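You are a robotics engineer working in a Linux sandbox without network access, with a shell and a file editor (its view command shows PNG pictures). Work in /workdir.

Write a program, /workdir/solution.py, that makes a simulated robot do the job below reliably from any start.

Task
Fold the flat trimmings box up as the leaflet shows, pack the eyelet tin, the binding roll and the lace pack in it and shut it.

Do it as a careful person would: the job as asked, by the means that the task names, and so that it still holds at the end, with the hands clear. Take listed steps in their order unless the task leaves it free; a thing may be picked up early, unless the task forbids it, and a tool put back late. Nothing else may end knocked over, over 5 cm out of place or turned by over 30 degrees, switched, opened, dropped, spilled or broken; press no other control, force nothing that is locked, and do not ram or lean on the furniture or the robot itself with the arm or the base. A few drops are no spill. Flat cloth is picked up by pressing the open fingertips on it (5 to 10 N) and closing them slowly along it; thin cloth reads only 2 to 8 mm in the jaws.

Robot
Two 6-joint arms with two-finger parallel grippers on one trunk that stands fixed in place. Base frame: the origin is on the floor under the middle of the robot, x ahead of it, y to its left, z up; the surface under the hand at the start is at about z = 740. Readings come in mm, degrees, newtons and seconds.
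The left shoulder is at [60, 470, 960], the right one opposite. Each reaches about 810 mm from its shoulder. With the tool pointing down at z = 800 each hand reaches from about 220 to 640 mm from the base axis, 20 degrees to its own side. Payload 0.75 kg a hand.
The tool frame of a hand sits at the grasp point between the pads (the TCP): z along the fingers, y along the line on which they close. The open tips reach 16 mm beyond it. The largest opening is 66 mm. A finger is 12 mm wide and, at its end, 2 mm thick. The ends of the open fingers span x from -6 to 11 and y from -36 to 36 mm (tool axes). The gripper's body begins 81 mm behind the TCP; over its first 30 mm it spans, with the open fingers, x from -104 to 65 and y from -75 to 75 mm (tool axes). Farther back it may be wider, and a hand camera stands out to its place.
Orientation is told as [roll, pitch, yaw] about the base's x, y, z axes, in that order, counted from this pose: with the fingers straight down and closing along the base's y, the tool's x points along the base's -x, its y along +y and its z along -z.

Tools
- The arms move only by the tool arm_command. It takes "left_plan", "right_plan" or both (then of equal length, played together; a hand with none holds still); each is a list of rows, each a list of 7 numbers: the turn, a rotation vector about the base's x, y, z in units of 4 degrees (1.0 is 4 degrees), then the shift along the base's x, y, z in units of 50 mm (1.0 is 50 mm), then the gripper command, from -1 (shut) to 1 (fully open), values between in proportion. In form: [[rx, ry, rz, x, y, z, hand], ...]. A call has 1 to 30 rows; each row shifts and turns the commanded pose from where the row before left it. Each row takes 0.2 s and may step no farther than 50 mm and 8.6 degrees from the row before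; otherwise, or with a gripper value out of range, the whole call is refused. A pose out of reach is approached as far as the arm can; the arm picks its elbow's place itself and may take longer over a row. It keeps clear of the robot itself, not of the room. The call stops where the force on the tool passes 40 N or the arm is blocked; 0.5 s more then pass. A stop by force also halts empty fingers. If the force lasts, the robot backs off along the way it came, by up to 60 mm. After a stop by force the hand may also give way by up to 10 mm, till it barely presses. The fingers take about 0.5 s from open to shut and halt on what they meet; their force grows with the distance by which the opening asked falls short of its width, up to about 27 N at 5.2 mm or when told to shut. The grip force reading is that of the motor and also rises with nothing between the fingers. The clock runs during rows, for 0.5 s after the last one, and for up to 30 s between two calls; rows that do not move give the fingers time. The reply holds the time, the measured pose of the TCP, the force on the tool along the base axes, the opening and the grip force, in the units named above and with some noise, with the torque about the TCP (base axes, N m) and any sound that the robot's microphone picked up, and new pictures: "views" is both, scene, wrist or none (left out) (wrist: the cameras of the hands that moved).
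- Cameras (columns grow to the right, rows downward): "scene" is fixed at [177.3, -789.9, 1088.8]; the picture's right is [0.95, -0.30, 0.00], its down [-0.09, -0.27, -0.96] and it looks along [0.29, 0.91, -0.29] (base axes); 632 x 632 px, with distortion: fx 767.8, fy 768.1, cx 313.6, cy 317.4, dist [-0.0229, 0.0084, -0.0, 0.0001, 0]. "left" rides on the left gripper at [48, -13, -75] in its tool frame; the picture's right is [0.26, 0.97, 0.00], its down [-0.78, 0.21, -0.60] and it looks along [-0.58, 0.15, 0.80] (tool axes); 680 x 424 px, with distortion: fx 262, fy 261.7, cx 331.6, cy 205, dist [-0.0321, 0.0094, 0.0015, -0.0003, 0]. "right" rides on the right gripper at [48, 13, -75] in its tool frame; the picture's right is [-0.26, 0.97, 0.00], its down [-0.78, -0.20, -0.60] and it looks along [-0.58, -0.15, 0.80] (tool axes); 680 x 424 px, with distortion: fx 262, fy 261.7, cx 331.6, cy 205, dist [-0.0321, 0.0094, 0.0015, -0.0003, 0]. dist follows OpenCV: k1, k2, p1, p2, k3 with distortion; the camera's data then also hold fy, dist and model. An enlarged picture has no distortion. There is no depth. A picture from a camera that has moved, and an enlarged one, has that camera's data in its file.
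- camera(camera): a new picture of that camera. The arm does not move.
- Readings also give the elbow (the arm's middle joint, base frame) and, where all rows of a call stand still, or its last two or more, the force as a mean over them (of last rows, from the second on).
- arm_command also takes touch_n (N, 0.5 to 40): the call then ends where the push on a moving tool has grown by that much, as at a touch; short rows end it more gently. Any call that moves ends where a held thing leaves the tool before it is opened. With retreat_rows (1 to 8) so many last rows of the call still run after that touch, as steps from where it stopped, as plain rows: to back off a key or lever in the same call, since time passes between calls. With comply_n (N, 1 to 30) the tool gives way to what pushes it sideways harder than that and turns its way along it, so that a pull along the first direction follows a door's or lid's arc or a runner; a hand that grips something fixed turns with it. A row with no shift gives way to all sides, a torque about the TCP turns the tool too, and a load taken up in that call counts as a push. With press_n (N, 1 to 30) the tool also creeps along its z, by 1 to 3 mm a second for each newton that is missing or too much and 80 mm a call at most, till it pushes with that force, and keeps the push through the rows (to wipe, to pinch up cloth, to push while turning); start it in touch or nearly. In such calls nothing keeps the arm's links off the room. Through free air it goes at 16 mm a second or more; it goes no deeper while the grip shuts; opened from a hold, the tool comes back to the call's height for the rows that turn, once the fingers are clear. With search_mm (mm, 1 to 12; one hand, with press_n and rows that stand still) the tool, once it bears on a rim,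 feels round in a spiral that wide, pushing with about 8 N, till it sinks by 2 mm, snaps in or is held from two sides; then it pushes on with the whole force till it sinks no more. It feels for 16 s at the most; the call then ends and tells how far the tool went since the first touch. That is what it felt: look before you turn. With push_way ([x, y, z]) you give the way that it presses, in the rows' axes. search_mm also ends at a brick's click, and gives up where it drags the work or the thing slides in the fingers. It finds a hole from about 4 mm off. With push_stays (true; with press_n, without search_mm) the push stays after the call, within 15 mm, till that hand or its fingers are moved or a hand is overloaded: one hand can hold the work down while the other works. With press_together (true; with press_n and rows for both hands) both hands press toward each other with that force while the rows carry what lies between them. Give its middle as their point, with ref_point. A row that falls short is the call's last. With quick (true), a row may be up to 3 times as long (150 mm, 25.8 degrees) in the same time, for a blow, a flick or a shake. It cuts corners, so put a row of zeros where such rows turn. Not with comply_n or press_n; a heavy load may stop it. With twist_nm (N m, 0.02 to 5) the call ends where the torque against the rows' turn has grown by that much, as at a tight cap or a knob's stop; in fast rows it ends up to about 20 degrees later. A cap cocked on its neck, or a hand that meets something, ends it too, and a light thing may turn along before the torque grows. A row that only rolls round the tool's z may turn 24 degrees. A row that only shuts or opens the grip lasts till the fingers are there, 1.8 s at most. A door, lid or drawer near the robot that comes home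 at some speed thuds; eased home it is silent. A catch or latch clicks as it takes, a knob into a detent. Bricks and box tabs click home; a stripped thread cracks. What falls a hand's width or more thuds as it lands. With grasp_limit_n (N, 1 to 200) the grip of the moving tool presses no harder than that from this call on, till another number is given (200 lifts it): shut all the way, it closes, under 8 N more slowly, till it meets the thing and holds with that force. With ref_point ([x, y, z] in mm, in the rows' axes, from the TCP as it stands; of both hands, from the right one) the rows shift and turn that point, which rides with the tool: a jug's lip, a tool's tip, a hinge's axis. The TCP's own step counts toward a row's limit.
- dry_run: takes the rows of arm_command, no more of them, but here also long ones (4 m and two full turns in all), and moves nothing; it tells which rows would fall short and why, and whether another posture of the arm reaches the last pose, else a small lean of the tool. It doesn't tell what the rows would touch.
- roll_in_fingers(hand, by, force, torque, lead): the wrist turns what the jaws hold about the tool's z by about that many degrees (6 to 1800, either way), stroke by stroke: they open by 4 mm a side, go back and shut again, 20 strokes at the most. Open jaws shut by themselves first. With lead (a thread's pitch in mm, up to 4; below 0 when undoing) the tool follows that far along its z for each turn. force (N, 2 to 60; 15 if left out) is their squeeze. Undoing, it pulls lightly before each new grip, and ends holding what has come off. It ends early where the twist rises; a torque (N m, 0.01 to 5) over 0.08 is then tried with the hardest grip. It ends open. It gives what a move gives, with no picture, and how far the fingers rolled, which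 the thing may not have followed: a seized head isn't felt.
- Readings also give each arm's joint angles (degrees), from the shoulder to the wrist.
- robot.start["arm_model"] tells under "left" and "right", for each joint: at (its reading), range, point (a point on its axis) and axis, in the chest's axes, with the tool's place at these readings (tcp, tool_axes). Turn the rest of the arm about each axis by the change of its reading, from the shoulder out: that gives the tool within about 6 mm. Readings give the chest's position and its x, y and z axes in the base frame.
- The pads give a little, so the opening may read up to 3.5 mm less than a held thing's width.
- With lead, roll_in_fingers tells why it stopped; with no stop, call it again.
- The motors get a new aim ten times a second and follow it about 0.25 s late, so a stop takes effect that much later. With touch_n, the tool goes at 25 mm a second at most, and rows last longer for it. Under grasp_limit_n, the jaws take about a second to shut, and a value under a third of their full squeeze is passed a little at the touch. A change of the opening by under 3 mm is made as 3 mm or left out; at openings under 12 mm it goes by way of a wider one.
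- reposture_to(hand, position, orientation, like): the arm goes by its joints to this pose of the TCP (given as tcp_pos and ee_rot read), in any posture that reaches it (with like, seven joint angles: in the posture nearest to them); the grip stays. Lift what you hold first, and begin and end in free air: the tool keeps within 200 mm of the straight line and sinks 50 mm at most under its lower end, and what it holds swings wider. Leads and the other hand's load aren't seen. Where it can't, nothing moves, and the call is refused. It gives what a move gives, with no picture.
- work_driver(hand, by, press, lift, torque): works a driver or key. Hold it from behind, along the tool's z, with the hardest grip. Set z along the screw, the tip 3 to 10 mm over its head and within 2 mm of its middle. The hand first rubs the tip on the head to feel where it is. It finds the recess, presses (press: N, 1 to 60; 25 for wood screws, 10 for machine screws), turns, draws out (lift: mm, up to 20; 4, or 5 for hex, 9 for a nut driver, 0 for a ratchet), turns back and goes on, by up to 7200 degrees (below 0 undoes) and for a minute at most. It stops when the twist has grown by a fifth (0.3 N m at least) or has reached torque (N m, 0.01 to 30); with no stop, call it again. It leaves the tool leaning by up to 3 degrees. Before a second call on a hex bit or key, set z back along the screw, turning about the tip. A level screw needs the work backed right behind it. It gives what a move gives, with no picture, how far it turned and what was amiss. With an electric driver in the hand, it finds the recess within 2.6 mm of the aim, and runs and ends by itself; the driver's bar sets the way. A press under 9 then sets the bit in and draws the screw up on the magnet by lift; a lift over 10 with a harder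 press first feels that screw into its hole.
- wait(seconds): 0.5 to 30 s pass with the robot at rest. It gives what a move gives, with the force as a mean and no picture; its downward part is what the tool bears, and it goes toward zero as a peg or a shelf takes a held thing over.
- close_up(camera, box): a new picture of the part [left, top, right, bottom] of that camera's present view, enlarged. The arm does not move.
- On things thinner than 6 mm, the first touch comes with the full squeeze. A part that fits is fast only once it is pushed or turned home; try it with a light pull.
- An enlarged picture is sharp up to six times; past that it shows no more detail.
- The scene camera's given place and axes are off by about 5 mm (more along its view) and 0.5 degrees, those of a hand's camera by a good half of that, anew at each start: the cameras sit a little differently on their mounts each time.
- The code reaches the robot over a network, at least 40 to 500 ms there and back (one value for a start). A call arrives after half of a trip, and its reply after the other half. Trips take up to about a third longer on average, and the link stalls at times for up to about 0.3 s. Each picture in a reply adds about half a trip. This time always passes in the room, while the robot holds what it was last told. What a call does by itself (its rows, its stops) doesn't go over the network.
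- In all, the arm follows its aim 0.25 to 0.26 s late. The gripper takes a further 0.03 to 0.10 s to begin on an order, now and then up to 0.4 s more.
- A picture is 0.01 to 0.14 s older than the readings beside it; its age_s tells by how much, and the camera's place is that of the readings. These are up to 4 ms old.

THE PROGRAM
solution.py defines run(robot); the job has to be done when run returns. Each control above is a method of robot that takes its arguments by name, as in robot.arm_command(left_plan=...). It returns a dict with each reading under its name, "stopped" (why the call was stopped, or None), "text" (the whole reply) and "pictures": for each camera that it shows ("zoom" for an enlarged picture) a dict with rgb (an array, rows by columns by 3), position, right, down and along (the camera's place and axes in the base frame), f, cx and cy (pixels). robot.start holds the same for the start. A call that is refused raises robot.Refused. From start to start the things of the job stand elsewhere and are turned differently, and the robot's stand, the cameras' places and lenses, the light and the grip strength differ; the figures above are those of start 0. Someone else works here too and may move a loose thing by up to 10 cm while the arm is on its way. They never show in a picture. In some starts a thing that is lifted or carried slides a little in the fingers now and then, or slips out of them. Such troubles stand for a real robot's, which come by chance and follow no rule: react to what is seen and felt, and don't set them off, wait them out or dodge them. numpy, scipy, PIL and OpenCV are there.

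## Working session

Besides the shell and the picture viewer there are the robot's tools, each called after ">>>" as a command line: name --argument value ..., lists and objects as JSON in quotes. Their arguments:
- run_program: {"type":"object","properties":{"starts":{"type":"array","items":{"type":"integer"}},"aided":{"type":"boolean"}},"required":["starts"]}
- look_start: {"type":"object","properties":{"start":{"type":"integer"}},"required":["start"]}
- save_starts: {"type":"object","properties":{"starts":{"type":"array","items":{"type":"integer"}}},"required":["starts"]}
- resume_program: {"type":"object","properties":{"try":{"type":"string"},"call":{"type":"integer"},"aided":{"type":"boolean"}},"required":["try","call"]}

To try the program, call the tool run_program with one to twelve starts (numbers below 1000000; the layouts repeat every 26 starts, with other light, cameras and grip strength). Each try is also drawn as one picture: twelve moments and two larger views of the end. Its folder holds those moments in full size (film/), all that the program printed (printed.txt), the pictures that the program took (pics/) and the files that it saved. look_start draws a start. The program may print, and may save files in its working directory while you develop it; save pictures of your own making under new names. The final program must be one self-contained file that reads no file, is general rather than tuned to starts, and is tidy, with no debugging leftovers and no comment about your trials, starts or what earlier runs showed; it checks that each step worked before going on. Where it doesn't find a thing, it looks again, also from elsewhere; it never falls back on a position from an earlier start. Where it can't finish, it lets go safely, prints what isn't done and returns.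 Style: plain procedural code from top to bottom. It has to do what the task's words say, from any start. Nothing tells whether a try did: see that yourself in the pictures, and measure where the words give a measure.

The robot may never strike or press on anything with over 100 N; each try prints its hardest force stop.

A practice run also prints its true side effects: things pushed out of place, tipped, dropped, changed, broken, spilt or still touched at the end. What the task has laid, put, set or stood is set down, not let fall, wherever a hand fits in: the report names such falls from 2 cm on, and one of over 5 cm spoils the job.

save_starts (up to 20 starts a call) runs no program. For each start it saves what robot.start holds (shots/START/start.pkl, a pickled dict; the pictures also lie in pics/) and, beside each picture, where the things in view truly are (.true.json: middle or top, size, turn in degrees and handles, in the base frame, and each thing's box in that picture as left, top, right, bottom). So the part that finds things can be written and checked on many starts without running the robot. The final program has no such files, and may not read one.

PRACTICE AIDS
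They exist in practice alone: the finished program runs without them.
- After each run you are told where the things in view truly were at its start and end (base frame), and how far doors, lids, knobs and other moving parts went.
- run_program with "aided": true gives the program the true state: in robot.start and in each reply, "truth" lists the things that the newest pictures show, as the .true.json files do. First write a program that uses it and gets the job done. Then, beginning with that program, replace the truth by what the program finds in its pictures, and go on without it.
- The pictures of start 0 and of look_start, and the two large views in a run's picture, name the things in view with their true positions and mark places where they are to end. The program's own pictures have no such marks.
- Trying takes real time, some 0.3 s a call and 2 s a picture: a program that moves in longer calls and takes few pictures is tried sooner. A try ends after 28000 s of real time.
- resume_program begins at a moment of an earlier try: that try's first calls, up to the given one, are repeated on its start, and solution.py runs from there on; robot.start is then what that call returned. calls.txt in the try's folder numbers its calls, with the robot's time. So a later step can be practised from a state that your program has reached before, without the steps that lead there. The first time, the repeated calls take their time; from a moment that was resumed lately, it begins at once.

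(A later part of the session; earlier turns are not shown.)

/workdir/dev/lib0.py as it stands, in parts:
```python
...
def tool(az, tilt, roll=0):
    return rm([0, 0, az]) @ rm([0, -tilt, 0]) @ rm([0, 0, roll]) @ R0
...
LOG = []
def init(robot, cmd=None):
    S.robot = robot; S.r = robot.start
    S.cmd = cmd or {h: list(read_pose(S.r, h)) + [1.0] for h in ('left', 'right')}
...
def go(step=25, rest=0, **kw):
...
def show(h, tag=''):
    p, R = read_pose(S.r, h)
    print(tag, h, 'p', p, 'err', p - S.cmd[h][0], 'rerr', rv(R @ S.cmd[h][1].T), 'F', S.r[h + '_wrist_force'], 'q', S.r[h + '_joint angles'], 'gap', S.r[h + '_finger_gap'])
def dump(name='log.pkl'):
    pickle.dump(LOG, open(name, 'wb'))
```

View /workdir/tmp/a.png

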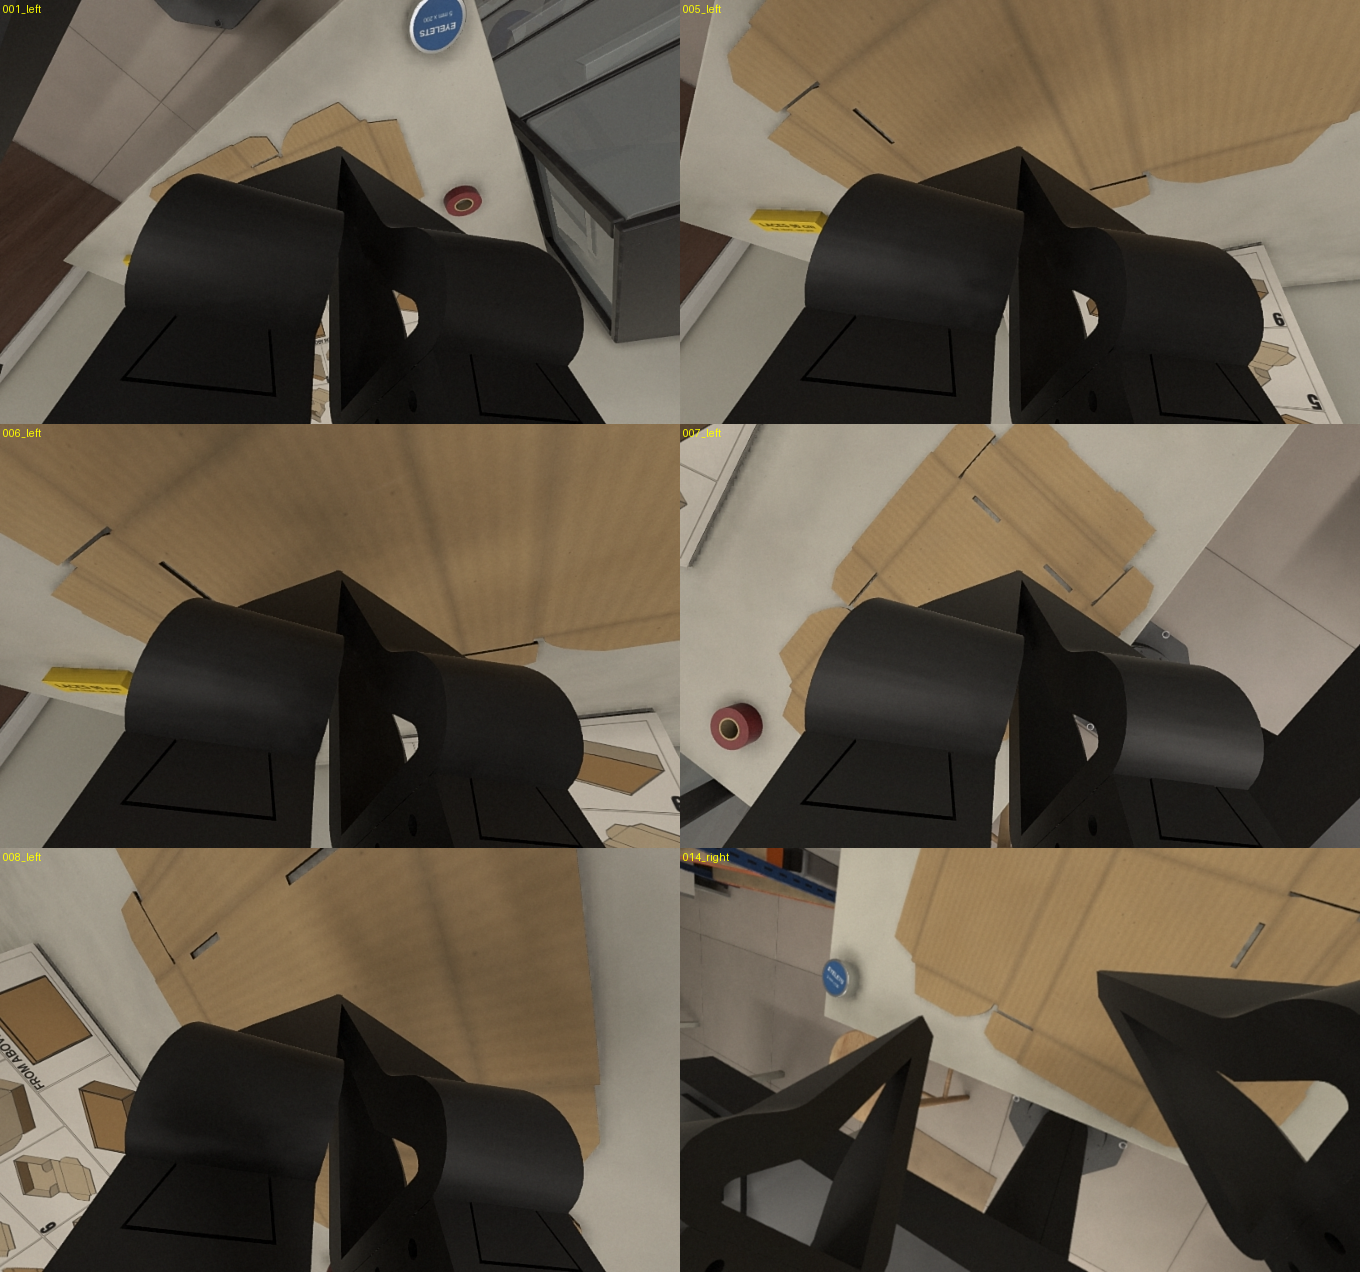

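View /workdir/tmp/b.png

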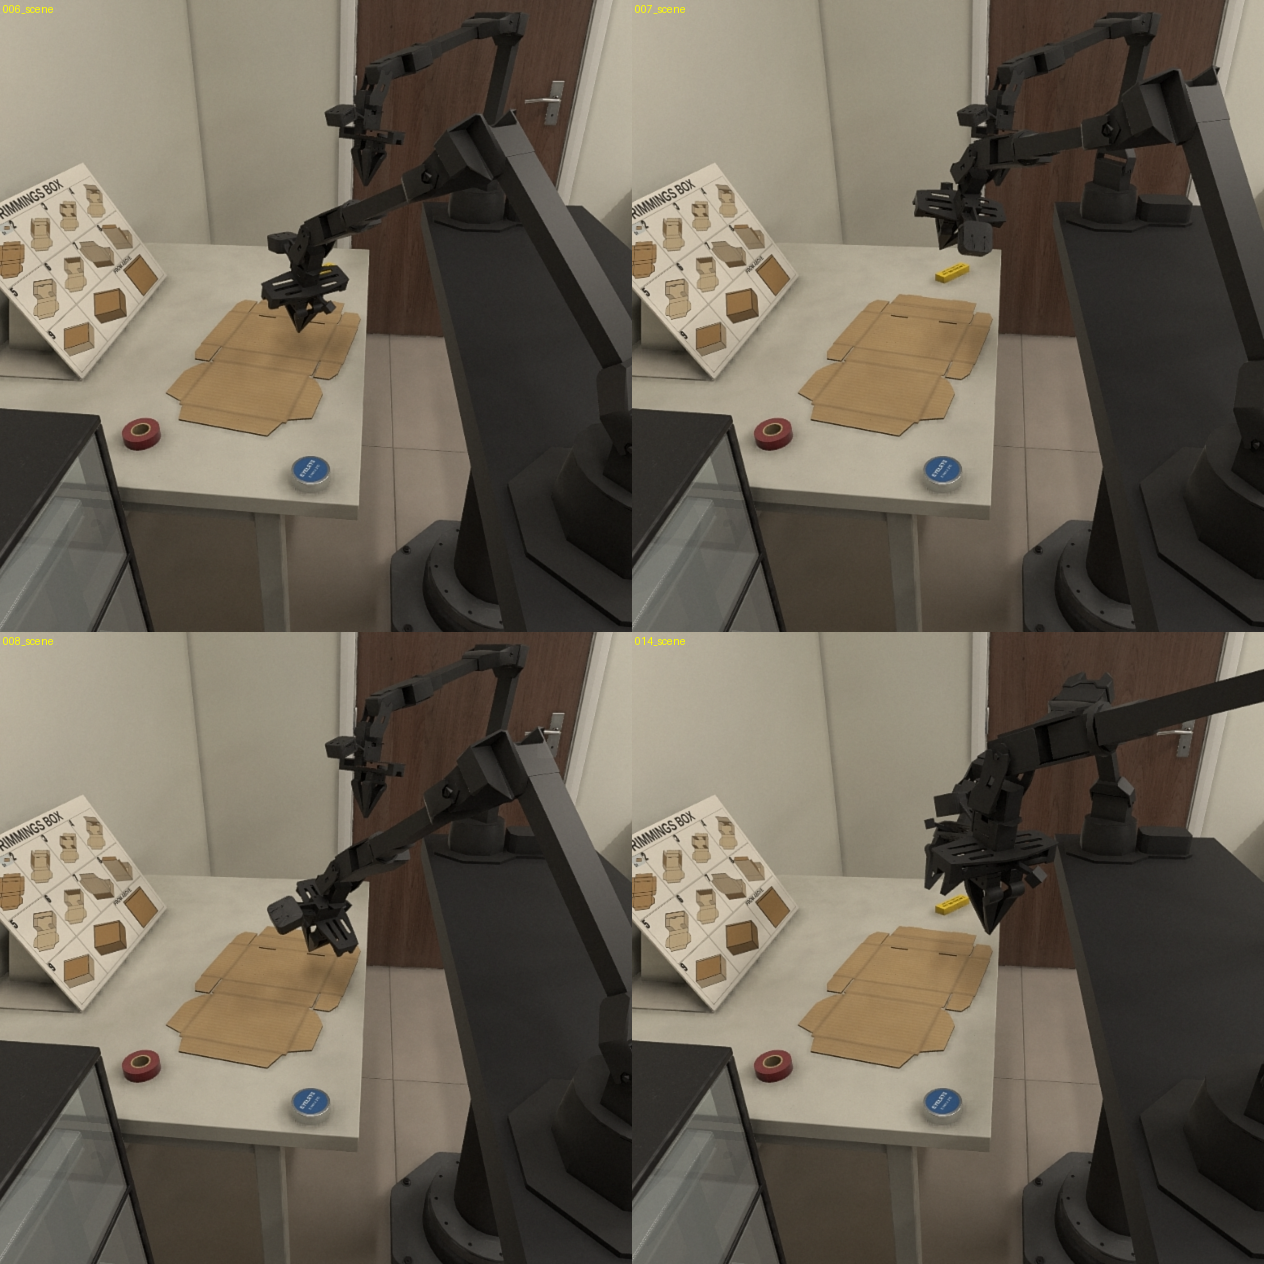

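```bash
cd /workdir; cat > dev/vis0.py <<'EOF'
import numpy as np, cv2, pickle, json
from PIL import Image
from scipy.spatial.transform import Rotation as Rot
np.set_printoptions(precision=1, suppress=True, linewidth=200)
def load(path):
    c=json.load(open(path[:-4]+'.json')); c['rgb']=np.array(Image.open(path).convert('RGB')); return c
def cam_of(c): return np.array(c['position'],float), np.array([c['right'],c['down'],c['along']],float)
def proj(c,P,pose=None):
    p,A=pose or cam_of(c)
    q=(np.asarray(P,float)-p)@A.T; x=q[...,0]/q[...,2]; y=q[...,1]/q[...,2]
    d=c.get('dist')
    if d is not None:
        r=x*x+y*y; k=1+d[0]*r+d[1]*r*r
        x,y=x*k+2*d[2]*x*y+d[3]*(r+2*x*x), y*k+d[2]*(r+2*y*y)+2*d[3]*x*y
    return np.stack([c['f']*x+c['cx'],c.get('fy',c['f'])*y+c['cy']],-1)
def boxf(c,yaw):
    a=np.radians(yaw); return np.array(c,float),np.array([[np.cos(a),-np.sin(a),0],[np.sin(a),np.cos(a),0],[0,0,1]])
def rect(c,B,s=2,ext=(-160,160,-190,300),pose=None,z=743):
    u,v=np.meshgrid(np.arange(ext[0],ext[1],1/s),np.arange(ext[3],ext[2],-1/s))
    P=np.stack([u,v,0*u],-1)@B[1].T+[B[0][0],B[0][1],z]
    m=proj(c,P,pose).astype(np.float32)
    return cv2.remap(c['rgb'],m[...,0],m[...,1],cv2.INTER_CUBIC)
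EOF
cat > dev/e2.py <<'EOF'
def run(robot):
    init(robot)
    go(left=[([250,330,1050],tool(-40,10),1)], right=[([330,-260,980],tool(50,10),1)], rest=2)
    for b in [[200,280,400,480],[210,290,310,390],[280,290,380,390]]:
        LOG.append(robot.close_up(camera='scene',box=b))
    for p,R in [([440,0,900],tool(50,30,-150)),([440,-90,860],tool(50,30,-150)),([500,-20,880],tool(40,30,-20))]:
        go(right=[(p,R,1)], rest=2, views='both'); show('right')
        for b in [[0,0,340,212],[170,0,510,212],[340,0,680,212]]:
            LOG.append(robot.close_up(camera='right',box=b))
    go(right=[([330,-260,980],tool(50,10),1)], rest=2)
    for p,R in [([470,150,900],tool(-50,30,150)),([470,60,900],tool(-50,30,150))]:
        go(left=[(p,R,1)], rest=2, views='both'); show('left')
        for b in [[0,0,340,212],[170,0,510,212],[340,0,680,212]]:
            LOG.append(robot.close_up(camera='left',box=b))
    dump(); print('.\n'*1500)
EOF
cat dev/lib0.py dev/e2.py > solution.py
cd dev; python3 - <<'EOF'
from vis0 import *
B=boxf([474,-16,741],-10)
ims=[rect(load(f'../runs/005_start15/pics/{n}.png'),B,1.3) for n in ['007_scene','005_left','007_left','014_right']]
for im in ims:
    cv2.rectangle(im,(int((160-91.5)*1.3),int((300-69)*1.3)),(int((160+91.5)*1.3),int((300+69)*1.3)),(255,0,0))
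Image.fromarray(np.hstack(ims)).save('../tmp/a.png')
EOF
```

```text
(no output)
```

View /workdir/tmp/a.png

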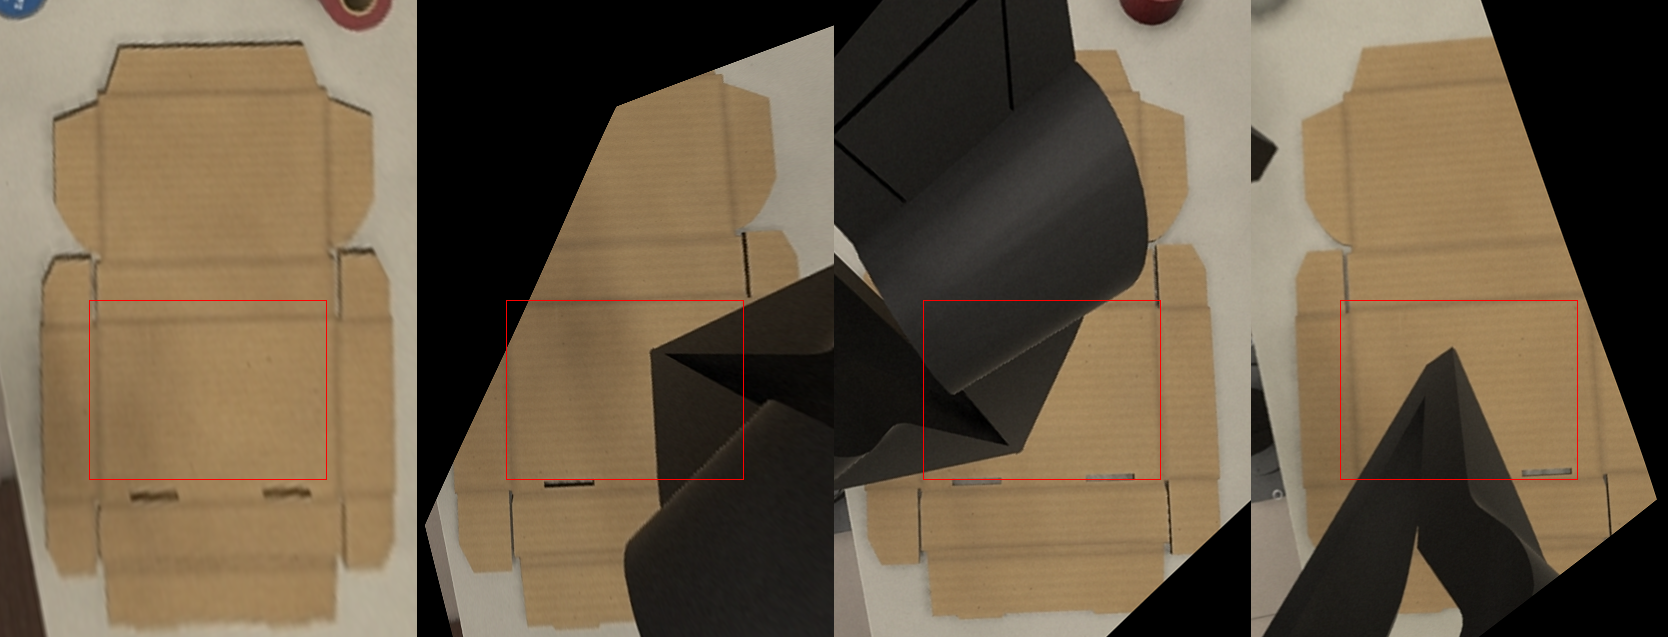

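>>> run_program --starts '[15]'

```text
start 15: the program ran to its end; ended at 32 s after 25 calls; force stops 0; side effects: none; picture: runs/006_start15/film.png
truly, at the start (base frame, mm): flat trimmings box middle [474.0, -16.0, 741.0], turned -10.0 degrees; eyelet tin middle [379.0, 342.0, 748.0], turned -113.0 degrees; flat trimmings box inside top [475.0, -15.0, 743.0], turned -10.0 degrees; binding roll middle [629.0, 287.0, 748.0], turned 77.0 degrees; lace pack middle [426.0, -299.0, 748.0], turned 54.0 degrees; flat trimmings box lid flap middle [517.0, 238.0, 741.0], turned to 0.0 degrees (shut 90.0, open 0.0); flat trimmings box left lid wing middle [402.0, 177.0, 741.0], turned to 0.0 degrees (shut 90.0, open 0.0); flat trimmings box left front ear middle [348.0, -89.0, 741.0], turned to -0.0 degrees (shut 90.0, open 0.0); flat trimmings box lid middle [504.0, 158.0, 741.0], turned to 0.0 degrees (shut 90.0, open 0.0); flat trimmings box left side middle [363.0, 2.0, 741.0], turned to 0.0 degrees (shut 90.0, open 0.0); flat trimmings box front wall middle [459.0, -106.0, 741.0], turned to -0.0 degrees (shut 90.0, open 0.0); flat trimmings box wall top middle [455.0, -130.0, 741.0], turned to -0.0 degrees (shut 90.0, open 0.0); flat trimmings box inner wall middle [451.0, -154.0, 741.0], turned to 0.0 degrees (shut 90.0, open 0.0); flat trimmings box left back ear middle [378.0, 91.0, 741.0], turned to 0.0 degrees (shut 90.0, open 0.0); flat trimmings box back wall middle [489.0, 73.0, 741.0], turned to -0.0 degrees (shut 90.0, open 0.0); flat trimmings box right lid wing middle [606.0, 143.0, 741.0], turned to 0.0 degrees (shut 90.0, open 0.0)
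truly, at the end (base frame, mm): flat trimmings box middle [474.0, -16.0, 741.0], turned -10.0 degrees; eyelet tin middle [379.0, 342.0, 748.0], turned -113.0 degrees; flat trimmings box inside top [475.0, -15.0, 743.0], turned -10.0 degrees; binding roll middle [629.0, 287.0, 748.0], turned 77.0 degrees; lace pack middle [426.0, -299.0, 748.0], turned 54.0 degrees; flat trimmings box back wall middle [489.0, 73.0, 741.0], turned to -0.0 degrees (shut 90.0, open 0.0); flat trimmings box left back ear middle [378.0, 91.0, 741.0], turned to 0.0 degrees (shut 90.0, open 0.0); flat trimmings box lid middle [504.0, 158.0, 741.0], turned to 0.0 degrees (shut 90.0, open 0.0); flat trimmings box left side middle [363.0, 2.0, 741.0], turned to 0.0 degrees (shut 90.0, open 0.0); flat trimmings box left lid wing middle [402.0, 177.0, 741.0], turned to 0.0 degrees (shut 90.0, open 0.0); flat trimmings box right back ear middle [601.0, 54.0, 741.0], turned to 0.0 degrees (shut 90.0, open 0.0); flat trimmings box right side middle [586.0, -35.0, 741.0], turned to 0.0 degrees (shut 90.0, open 0.0); flat trimmings box right lid wing middle [606.0, 143.0, 741.0], turned to 0.0 degrees (shut 90.0, open 0.0); flat trimmings box front wall middle [459.0, -106.0, 741.0], turned to -0.0 degrees (shut 90.0, open 0.0); flat trimmings box lid flap middle [517.0, 238.0, 741.0], turned to 0.0 degrees (shut 90.0, open 0.0); flat trimmings box left front ear middle [348.0, -89.0, 741.0], turned to -0.0 degrees (shut 90.0, open 0.0)
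truly, parts that move: flat trimmings box lid flap turns from 90 (shut) to 0 (open) degrees: 0 at the start, 0 to 0 on the way, 0 at the end; flat trimmings box left lid wing turns from 90 (shut) to 0 (open) degrees: 0 at the start, 0 to 0 on the way, 0 at the end; flat trimmings box left front ear turns from 90 (shut) to 0 (open) degrees: -0 at the start, -0 to -0 on the way, -0 at the end; flat trimmings box lid turns from 90 (shut) to 0 (open) degrees: 0 at the start, 0 to 0 on the way, 0 at the end; flat trimmings box left side turns from 90 (shut) to 0 (open) degrees: 0 at the start, 0 to 0 on the way, 0 at the end; flat trimmings box front wall turns from 90 (shut) to 0 (open) degrees: -0 at the start, -0 to -0 on the way, -0 at the end; flat trimmings box wall top turns from 90 (shut) to 0 (open) degrees: -0 at the start, -0 to -0 on the way, -0 at the end; flat trimmings box inner wall turns from 90 (shut) to 0 (open) degrees: 0 at the start, 0 to 0 on the way, 0 at the end

.
.
.
.
.
.
.
.
.
.
.
.
.
.
.
.
.
.
.
.
.
.
.
.
.
.
.
.
.
.
.
.
.
.
.
.
.
.
.
.
.
.
.
.
.
.
.
.
.
.
.
.
.
.
.
.
.
.
.
.
.
.
.
.
.
.
.
.
.
.
.
.
.
.
.
.
.
.
.
.
.
.
.
.
.
.
.
.
.
.
.
.
.
.
.
.
.
.
.
.
.
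.
.
.
.
.
.
.
.
.
.
.
.
.
.
.
.
.
.
.
.
.
.
.
.
.
.
.
.
.
.
.
.
.
.
.
.
.
.
.
.
.
.
.
.
.
.
.
.
.
.
.
.
.
.
.
.
.
.
.
.
.
.
.
.
.
.
.
.
.
.
.
.
.
.
.
.
.
.
.
.
.
.
.
.
.
.
.
.
.
.
.
.
.
.
.
.
.
.
.
.
.
.
.
.
.
.
.
.
.
.
.
.
.
.
.
.
.
.
.
.
.
.
.
.
.
.
.
.
.
.
.
.
.
.
.
.
.
.
.
.
.
.
.
.
.
.
.
.
.
.
.
.
.
.
.
.
.
.
.
.
.
.
.
.
.
.
.
.
.
.
.
.
.
.
.
.
.
.
.
.
.
.
.
.
.
.
.
.
.
.
.
.
.
.
.
.
.
.
.
.
.
.
.
.
.
.
.
.
.
.
.
.
.
.
.
.
.
.
.
.
.
.
.
.
.
.
.
.
.
.
.
.
.
.
.
.
.
.
.
.
.
.
.
.
.
.
.
.
.
.
.
.
.
.
.
.
.
.
.
.
.
.
.
.
.
.
.
.
.
.
.
.
.
.
.
.
.
.
.
.
.
.
.
.
.
.
.
.
.
.
.
.
.
.
.
.
.
.
.
.
.
.
.
.
.
.
.
.
.
.
.
.
.
.
.
.
.
.
.
.
.
.
.
.
.
.
.
.
.
.
.
.
.
.
.
.
.
.
.
.
.
.
.
.
.
.
.
.
.
.
.
.
.
.
.
.
.
.
.
.
.
.
.
.
.
.
.
.
.
.
.
.
.
.
.
.
.
.
.
.
.
.
.
.
.
.
.
.
.
.
.
.
.
.
.
.
.
.
.
.
.
.
.
.
.
.
.
.
.
.
.
.
.
.
.
.
.
.
.
.
.
.
.
.
.
.
.
.
.
.
.
.
.
.
.
.
.
.
.
.
.
.
.
.
.
.
.
.
.
.
.
.
.
.
.
.
.
.
.
.
.
.
.
.
.
.
.
.
.
.
.
.
.
.
.
.
.
.
.
.
.
.
.
.
.
.
.
.
.
.
.
.
.
.
.
.
.
.
.
.
.
.
.
.
.
.
.
.
.
.
.
.
.
.
.
.
.
.
.
.
.
.
.
.
.
.
.
.
.
.
.
.
.
.
.
.
.
.
.
.
.
.
.
.
.
.
.
.
.
.
.
.
.
.
.
.
.
.
.
.
.
.
.
.
.
.
.
.
.
.
.
.
.
.
.
.
.
.
.
.
.
.
.
.
.
.
.
.
.
.
.
.
.
.
.
.
.
.
.
.
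.
.
.
.
.
.
.
.
.
.
.
.
.
.
.
.
.
.
.
.
.
.
.
.
.
.
.
.
.
.
.
.
.
.
.
.
.
.
.
.
.
.
.
.
.
.
.
.
.
.
.
.
.
.
.
.
.
.
.
.
.
.
.
.
.
.
.
.
.
.
.
.
.
.
.
.
.
.
.
.
.
.
.
.
.
.
.
.
.
.
.
.
.
.
.
.
.
.
.
.
.
.
.
.
.
.
.
.
.
.
.
.
.
.
.
.
.
.
.
.
.
.
.
.
.
.
.
.
.
.
.
.
.
.
.
.
.
.
.
.
.
.
.
.
.
.
.
.
.
.
.
.
.
.
.
.
.
.
.
.
.
.
.
.
.
.
.
.
.
.
.
.
.
.
.
.
.
.
.
.
.
.
.
.
.
.
.
.
.
.
.
.
.
.
.
.
.
.
.
.
.
.
.
.
.
.
.
.
.
.
.
.
.
.
.
.
.
.
.
.
.
.
.
.
.
.
.
.
.
.
.
.
.
.
.
.
.
.
.
.
.
.
.
.
.
.
.
.
.
.
.
.
.
.
.
.
.
.
.
.
.
.
.
.
.
.
.
.
.
.
.
.
.
.
.
.
.
.
.
.
.
.
.
.
.
.
.
.
.
.
.
.
.
.
.
.
.
.
.
.
.
.
.
.
.
.
.
.
.
.
.
.
.
.
.
.
.
.
.
.
.
.
.
.
.
.
.
.
.
.
.
.
.
.
.
.
.
.
.
.
.
.
.
.
.
.
.
.
.
.
.
.
.
.
.
.
.
.
.
.
.
.
.
.
.
.
.
.
.
.
.
.
.
.
.
.
.
.
.
.
.
.
.
.
.
.
.
.
.
.
.
.
.
.
.
.
.
.
.
.
.
.
.
.
.
.
.
.
.
.
.
.
.
.
.
.
.
.
.
.
.
.
.
.
.
.
.
.
.
.
.
.
.
.
.
.
.
.
.
.
.
.
.
.
.
.
.
.
.
.
.
.
.
.
.
.
.
.
.
.
.
.
.
.
.
.
.
.
.
.
.
.
.
.
.
.
.
.
.
.
.
.
.
.
.
.
.
.
.
.
.
.
.
.
.
.
.
.
.
.
.
.
.
.
.
.
.
.
.
.
.
.
.
.
.
.
.
.
.
.
.
.
.
.
.
.
.
.
.
.
.
.
.
.
.
.
.
.
.
.
.
.
.
.
.
.
.
.
```

```bash
cd /workdir; d=runs/006_start15/pics; ls $d/*.png | xargs -n1 basename | tr '\n' ' '; cd dev; python3 - <<'EOF'
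from vis0 import *
import glob
B=boxf([474,-16,741],-10)
fs=sorted(glob.glob('../runs/006_start15/pics/*zoom.png'))
ims=[]
for f in [fs[0]]+fs[3:]:
    im=rect(load(f),B,0.7); cv2.putText(im,f[-12:-9],(5,20),0,0.7,(255,255,0),2); ims.append(im)
Image.fromarray(np.vstack([np.hstack(ims[:8]),np.hstack(ims[8:16])])).save('../tmp/a.png')
EOF
```

```text
000_left.png 000_right.png 000_scene.png 002_zoom.png 003_zoom.png 004_zoom.png 005_right.png 005_scene.png 006_zoom.png 007_zoom.png 008_zoom.png 009_right.png 009_scene.png 010_zoom.png 011_zoom.png 012_zoom.png 013_right.png 013_scene.png 014_zoom.png 015_zoom.png 016_zoom.png 018_left.png 018_scene.png 019_zoom.png 020_zoom.png 021_zoom.png 022_left.png 022_scene.png 023_zoom.png 024_zoom.png 025_zoom.png 
```

View /workdir/tmp/a.png

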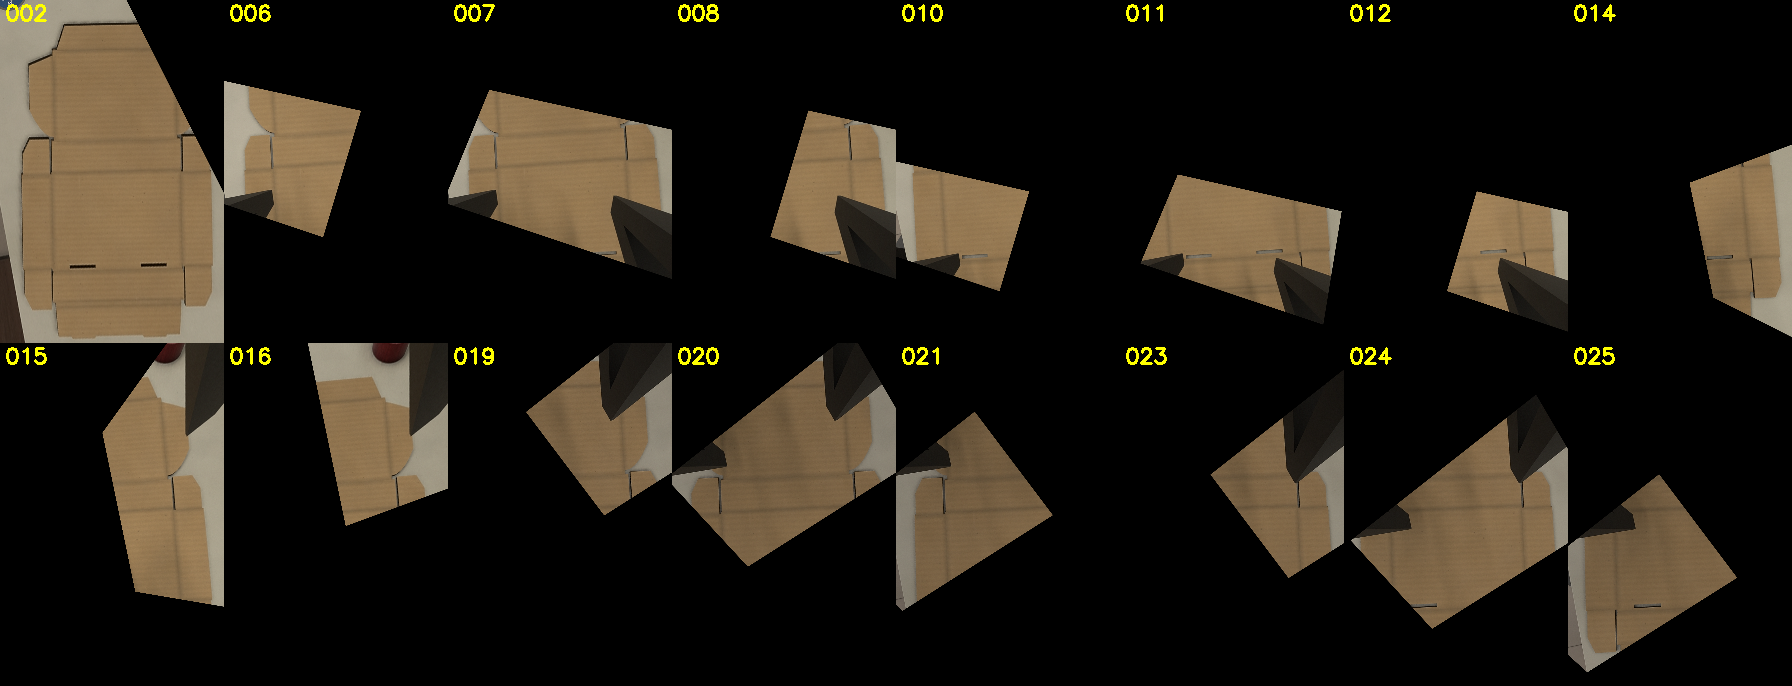

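```bash
cd /workdir/dev; python3 - <<'EOF'
from vis0 import *
from scipy.optimize import least_squares
B=boxf([474,-16,741],-10)
c=load('../runs/006_start15/pics/002_zoom.png')
im=rect(c,B,3,ext=(-160,170,-200,290))
for u in range(-150,170,25):
    cv2.line(im,((u+160)*3,0),((u+160)*3,12),(0,255,255)); cv2.putText(im,str(u),((u+160)*3-10,25),0,0.4,(0,0,255))
Image.fromarray(im).save('../tmp/a.png')
EOF
```

```text
(no output)
```

View /workdir/tmp/a.png

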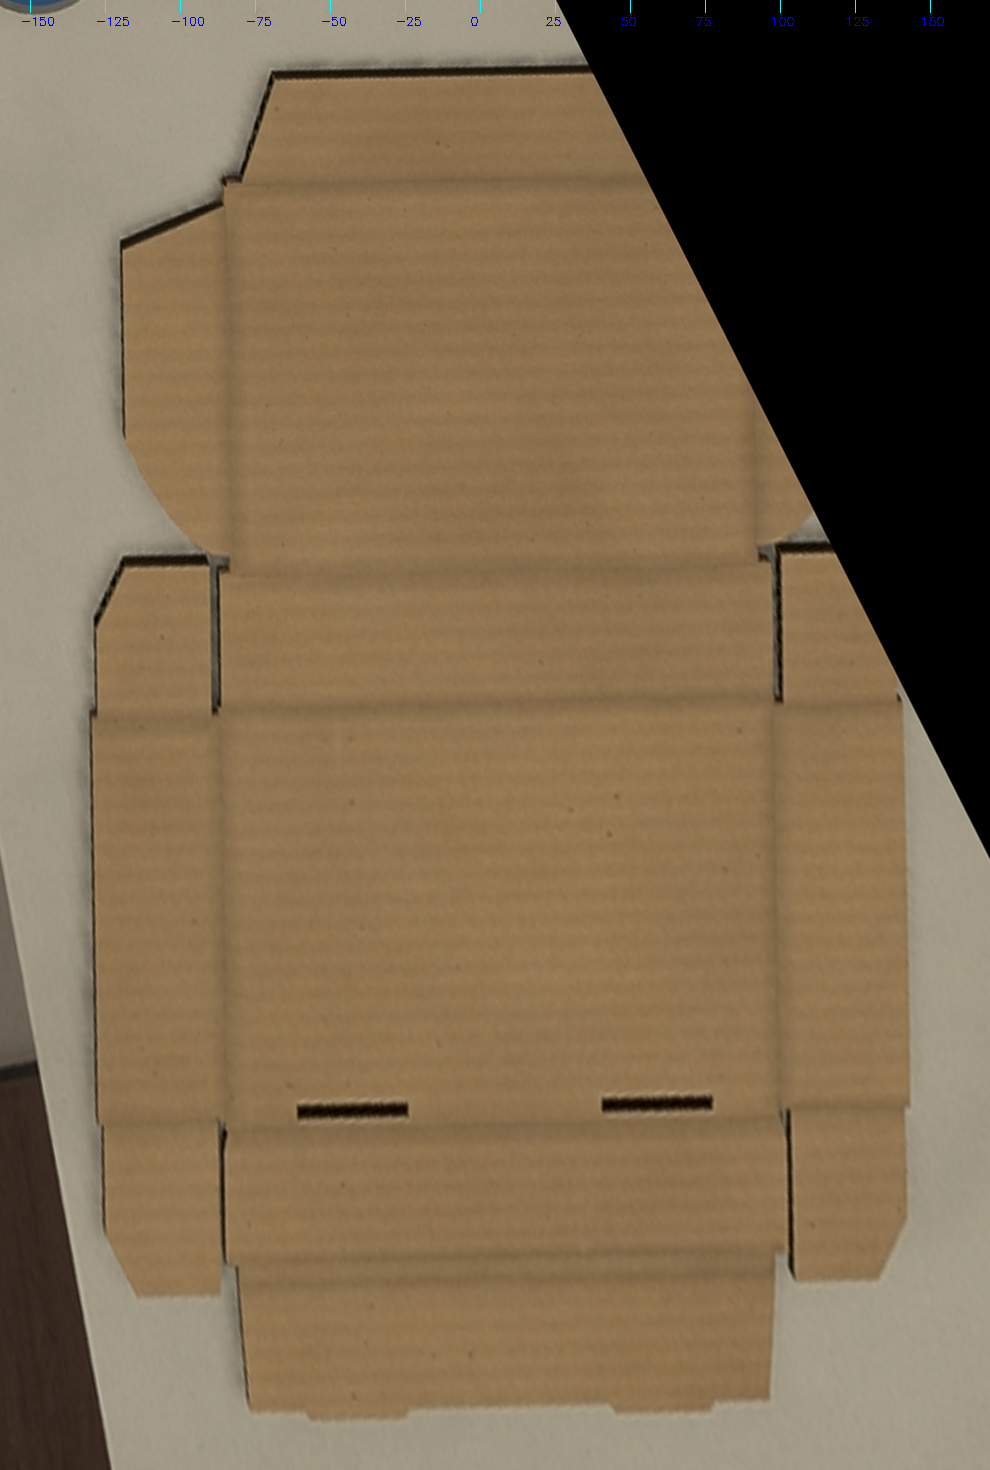

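```bash
cd /workdir/dev; python3 - <<'EOF'
import numpy as np,cv2
np.set_printoptions(precision=1, suppress=True)
px=np.array([(93,716),(99,1124),(909,1106),(901,702),(226,186),(227,1263),(787,1251),(232,575),(759,563)],float)
uv=np.array([(-134.7,65.7),(-134.7,-65.7),(134.7,-65.7),(134.7,65.7),(-87,240.2),(-91.5,-112.1),(91.5,-112.1),(-87,112.1),(87,112.1)])
H,_=cv2.findHomography(px,uv)
f=lambda p: cv2.perspectiveTransform(np.array(p,float)[None],H)[0]
print(f(px)-uv)
for n,p in dict(flap=[(243,184),(276,80),(590,75)],wing=[(226,208),(123,250),(125,435),(145,480),(175,522),(208,553),(230,556)],bear=[(211,714),(210,566),(126,567),(97,627),(97,715),(783,700),(781,553)],back=[(221,573),(221,714),(772,561)],fear=[(219,1122),(220,1295),(137,1297),(106,1238),(104,1125),(790,1108),(795,1281),(879,1279),(907,1222),(905,1107)],inner=[(238,1264),(251,1411),(305,1411),(310,1420),(406,1418),(411,1409),(611,1404),(615,1413),(711,1411),(715,1402),(769,1400),(775,1252)],slot=[(298,1101),(298,1119),(408,1117),(602,1112),(712,1110)]).items(): print(n,f(p).tolist().__repr__() and np.round(f(p),1).tolist())
EOF
```

```text
[[ 0.5  0.8]
 [ 0.7 -0.5]
 [-0.9 -0.2]
 [-0.4  0.1]
 [-0.4 -0.2]
 [-1.   0.1]
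 [ 0.9  0.1]
 [-0.4 -0.4]
 [ 1.   0.2]]
flap [[-81.8, 240.5], [-70.2, 274.8], [35.0, 274.6]]
wing [[-87.5, 232.7], [-122.1, 219.4], [-122.3, 158.4], [-115.9, 143.5], [-106.1, 129.5], [-95.3, 119.1], [-88.0, 118.0]]
bear [[-95.1, 66.4], [-94.7, 114.8], [-122.6, 115.0], [-132.5, 95.6], [-132.9, 66.8], [95.0, 67.2], [95.5, 115.4]]
back [[-91.0, 112.5], [-91.7, 66.3], [92.4, 112.8]]
fear [[-94.4, -66.4], [-94.9, -122.2], [-122.3, -122.3], [-132.2, -103.0], [-132.4, -66.5], [94.4, -65.7], [94.8, -121.7], [122.6, -121.7], [132.2, -103.4], [132.5, -66.2]]
inner [[-88.8, -112.3], [-85.3, -159.7], [-67.5, -160.1], [-65.9, -163.1], [-34.3, -163.1], [-32.6, -160.2], [33.2, -160.0], [34.5, -163.0], [66.2, -163.0], [67.5, -160.1], [85.3, -159.9], [88.4, -112.2]]
slot [[-68.2, -60.1], [-68.3, -65.9], [-32.0, -66.0], [32.2, -65.8], [68.6, -65.9]]
```

```bash
cd /workdir/dev; cat > fit0.py <<'EOF'
import numpy as np, cv2
from scipy.spatial.transform import Rotation as Rot
from scipy.optimize import least_squares
from scipy import ndimage as ndi
HALF=[(0,274.8),(70.2,274.8),(81.8,240.2),(87,240.2),(87,232.7),(122.2,219.4),(122.2,158.4),(115.9,143.5),(106.1,129.5),(95.3,119.1),(87,118),(87,112.3),(91.7,112.3),(91.7,66),(95,66),(95,114.8),(122.6,114.8),(132.6,95.6),(132.6,65.7),(134.7,65.7),(134.7,-65.7),(132.5,-65.7),(132.5,-103.2),(122.5,-122),(94.8,-122),(94.8,-66),(91.7,-66),(91.7,-112.1),(88.5,-112.1),(85.3,-160),(67.5,-160),(66,-163),(34.4,-163),(33,-160),(0,-160)]
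SLOT=[(32,-60),(32,-65.8),(68.4,-65.8),(68.4,-60),(32,-60)]
def flat_samples(step=5):
    P=[];N=[];I=[]
    k=0
    for poly in (HALF,SLOT):
        for a,b in zip(poly[:-1],poly[1:]):
            a=np.array(a,float);b=np.array(b,float);L=np.linalg.norm(b-a);d=(b-a)/L;k+=1
            if L<4: continue
            n=np.array([-d[1],d[0]])
            m=max(1,int(L/step))
            for t in (np.arange(m)+.5)/m:
                for s in (1,-1):
                    q=a+t*(b-a);P.append([q[0]*s,q[1],0]);N.append([n[0]*s,n[1],0]);I.append(k)
    return np.array(P),np.array(N),np.array(I)
FP,FN,FI=flat_samples()
def proj(c,P,p,A):
    q=(np.asarray(P,float)-p)@A.T; z=np.maximum(q[...,2],1e-3); x=q[...,0]/z; y=q[...,1]/z
    d=c.get('dist')
    if d is not None:
        r=np.minimum(x*x+y*y,4); k=1+d[0]*r+d[1]*r*r
        x,y=x*k+2*d[2]*x*y+d[3]*(r+2*x*x), y*k+d[2]*(r+2*y*y)+2*d[3]*x*y
    return np.stack([c['f']*x+c['cx'],c.get('fy',c['f'])*y+c['cy']],-1)
def feats(c):
    im=cv2.GaussianBlur(c['rgb'].astype(np.float32),(0,0),0.7)
    f=im[...,0]-im[...,2]
    g=im.max(2); ref=np.percentile(g,90)
    dark=cv2.morphologyEx((g<0.42*ref).astype(np.uint8),cv2.MORPH_OPEN,np.ones((11,11),np.uint8))
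    return f,cv2.dilate(dark,np.ones((7,7),np.uint8))
def samp(f,xy): return ndi.map_coordinates(f,[xy[...,1],xy[...,0]],order=1,mode='nearest')
def fit_cam(c,B,p0,A0,sp=12,sr=4,ranges=(30,20,12,8,5,3,3),piv=None):
    f,dark=feats(c); H,W=f.shape
    P=FP@B[1].T+[B[0][0],B[0][1],742.9]; N=FN@B[1].T
    piv=p0 if piv is None else piv
    def pose(x):
        R=Rot.from_rotvec(x[3:],degrees=True).as_matrix(); return piv+R@(p0-piv)+x[:3],A0@R.T
    x=np.zeros(6)
    for rg in ranges:
        p,A=pose(x); a=proj(c,P,p,A); t=proj(c,P+np.cross(N,[0,0,1]),p,A)-a; n=np.stack([-t[:,1],t[:,0]],1); n/=np.linalg.norm(n,axis=1)[:,None]+1e-9
        n*=np.sign(((proj(c,P+N,p,A)-a)*n).sum(1))[:,None]
        ok=(a[:,0]>3)&(a[:,0]<W-4)&(a[:,1]>3)&(a[:,1]<H-4)&(((P-p)@A[2])>20)
        if rg>8: ok&=~np.isin(FI,[13,14,15,25,26,27])
        s=np.arange(-rg-1,rg+1.01,0.5); xy=a[:,None]+s[None,:,None]*n[:,None]
        v=samp(f,xy); g=(v[:,:-4]-v[:,4:]); g[samp(dark.astype(np.float32),xy[:,2:-2])>0]=0
        g*=((xy[:,2:-2,0]>2)&(xy[:,2:-2,0]<W-3)&(xy[:,2:-2,1]>2)&(xy[:,2:-2,1]<H-3))
        s=s[2:-2]; j=(g*np.exp(-0.5*(s/rg)**2)).argmax(1); j=np.clip(j,1,len(s)-2); i=np.arange(len(j))
        g0,g1,g2=g[i,j-1],g[i,j],g[i,j+1]; off=s[j]+0.25*np.clip((g0-g2)/np.minimum(g0-2*g1+g2,-1e-6),-2,2)
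        ok&=(g1>12)&(g0>0)&(g2>0)
        e=a+off[:,None]*n
        def res(x):
            r=((proj(c,P[ok],*pose(x))-e[ok])*n[ok]).sum(1); sc=max(rg/6,0.5)
            return np.r_[np.sign(r)*np.sqrt(np.log1p((r/sc)**2)),x[:3]/sp,x[3:]/sr]
        sol=least_squares(res,x,max_nfev=15); x=sol.x
    r=((proj(c,P[ok],*pose(x))-e[ok])*n[ok]).sum(1)
    return dict(pose=pose(x),x=x,r=r,ok=ok,e=e,info=sol.jac.T@sol.jac,P=P)
EOF
cat > t1.py <<'EOF'
from vis0 import load,boxf,cam_of,Image,np,cv2
from fit0 import *
import glob,sys
B=boxf([474,-16,741],-10)
ims=[]
for f in sorted(glob.glob('../runs/00[56]_start15/pics/*t.png'))+['../runs/006_start15/pics/002_zoom.png']:
    c=load(f); p,A=cam_of(c)
    o=fit_cam(c,B,p,A,piv=p+A[2]*80)
    print(f[8:11],f.split('/')[-1],o['x'],o['ok'].sum(),(abs(o['r'])<1).sum(),np.round(np.median(abs(o['r'])),2),np.sqrt(np.diag(np.linalg.inv(o['info']))))
    im=c['rgb'].copy()
    for q in proj(c,o['P'],*o['pose']):
        if abs(q).max()<2000: cv2.circle(im,tuple(np.round(q).astype(int)),1,(255,0,0),-1)
    ims.append(cv2.resize(im,(453,283)))
ims+=[ims[0]*0]*(-len(ims)%4)
Image.fromarray(np.vstack([np.hstack(ims[i:i+4]) for i in range(0,len(ims),4)])).save('../tmp/a.png')
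EOF
time python3 t1.py
```

```text
005 000_left.png [12.3  4.8  2.   1.   1.7 -1.7] 62 62 0.11 [2.8 6.9 2.1 1.5 0.6 0.1]
005 000_right.png [-1.6  1.5 -1.3  1.2 -0.1 -3.3] 261 259 0.15 [0.5 0.4 0.4 0.1 0.1 0. ]
005 001_left.png [ 5.  -2.4  0.9  2.5  0.1 -2. ] 137 137 0.12 [1.6 0.8 1.  0.2 0.4 0.1]
005 001_right.png [-2.6  5.2  4.8  0.9  0.2 -3.5] 90 90 0.13 [2.2 1.5 2.5 0.5 0.5 0.1]
005 004_left.png [ 3.2 -3.3 -1.7  2.3 -0.2 -2. ] 162 159 0.16 [0.3 0.3 0.2 0.1 0.1 0. ]
005 005_left.png [ 1.6 -4.8 -3.2  2.1 -0.3 -2.5] 138 125 0.3 [0.5 0.3 0.2 0.1 0.1 0.1]
005 006_left.png [ 0.6 -5.3 -3.7  1.9 -0.6 -2.4] 95 67 0.33 [0.4 0.3 0.2 0.1 0.1 0.1]
005 007_left.png [-3.  -2.3 -6.5  2.3 -1.8 -1.6] 232 231 0.25 [0.5 0.3 0.3 0.  0.1 0. ]
005 008_left.png [-0.7 -1.5 -5.1  1.7 -1.3 -2.4] 86 75 0.21 [0.2 0.1 0.2 0.1 0.1 0. ]
005 009_left.png [-3.9 -5.5 -4.   2.4 -0.8 -2.5] 75 73 0.13 [0.2 0.5 0.2 0.1 0.1 0.1]
005 010_left.png [ 5.8 -3.2  1.2  2.5  0.3 -2. ] 137 136 0.12 [1.3 0.8 1.  0.2 0.3 0.1]
005 011_right.png [ 0.4  3.3  1.   1.2  0.6 -3.7] 227 221 0.22 [0.3 0.2 0.4 0.  0.1 0. ]
005 012_right.png [-0.6  2.7  1.2  1.7  0.7 -3.8] 205 192 0.21 [0.2 0.2 0.1 0.  0.1 0. ]
005 013_right.png [ 0.5  1.6  1.2  1.9  0.9 -3.6] 140 130 0.18 [0.1 0.1 0.1 0.  0.  0.1]
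005 014_right.png [-4.4 -0.3 -1.3  1.9  1.2 -3.3] 166 152 0.23 [0.6 0.3 0.2 0.1 0.2 0. ]
006 000_left.png [12.3  4.8  2.   1.   1.7 -1.7] 62 62 0.11 [2.8 6.9 2.1 1.5 0.6 0.1]
006 000_right.png [-1.6  1.5 -1.3  1.2 -0.1 -3.3] 261 259 0.15 [0.5 0.4 0.4 0.1 0.1 0. ]
006 005_right.png [-1.  -3.2 -0.4  2.1  1.2 -3.4] 203 202 0.21 [0.3 0.3 0.1 0.1 0.1 0. ]
006 009_right.png [-0.5 -2.3  0.1  1.9  1.1 -3.7] 122 107 0.23 [0.4 0.3 0.2 0.1 0.1 0.1]
006 013_right.png [ 0.4 -0.9  1.1  2.5  0.5 -3.1] 162 155 0.23 [0.4 0.3 0.3 0.1 0.2 0.1]
006 018_left.png [-0.3 -3.7 -4.3  2.4 -0.4 -2.4] 147 145 0.19 [0.5 0.4 0.2 0.1 0.1 0. ]
006 022_left.png [-1.9 -2.6 -4.9  2.4 -1.1 -2.1] 187 173 0.2 [0.3 0.3 0.1 0.1 0.1 0. ]
006 002_zoom.png [ 4.2  6.2  1.1  0.5 -0.3 -0.7] 321 287 0.32 [0.3 0.2 0.6 0.  0.  0. ]
real	0m5.576s
user	0m5.536s
sys	0m0.196s
```

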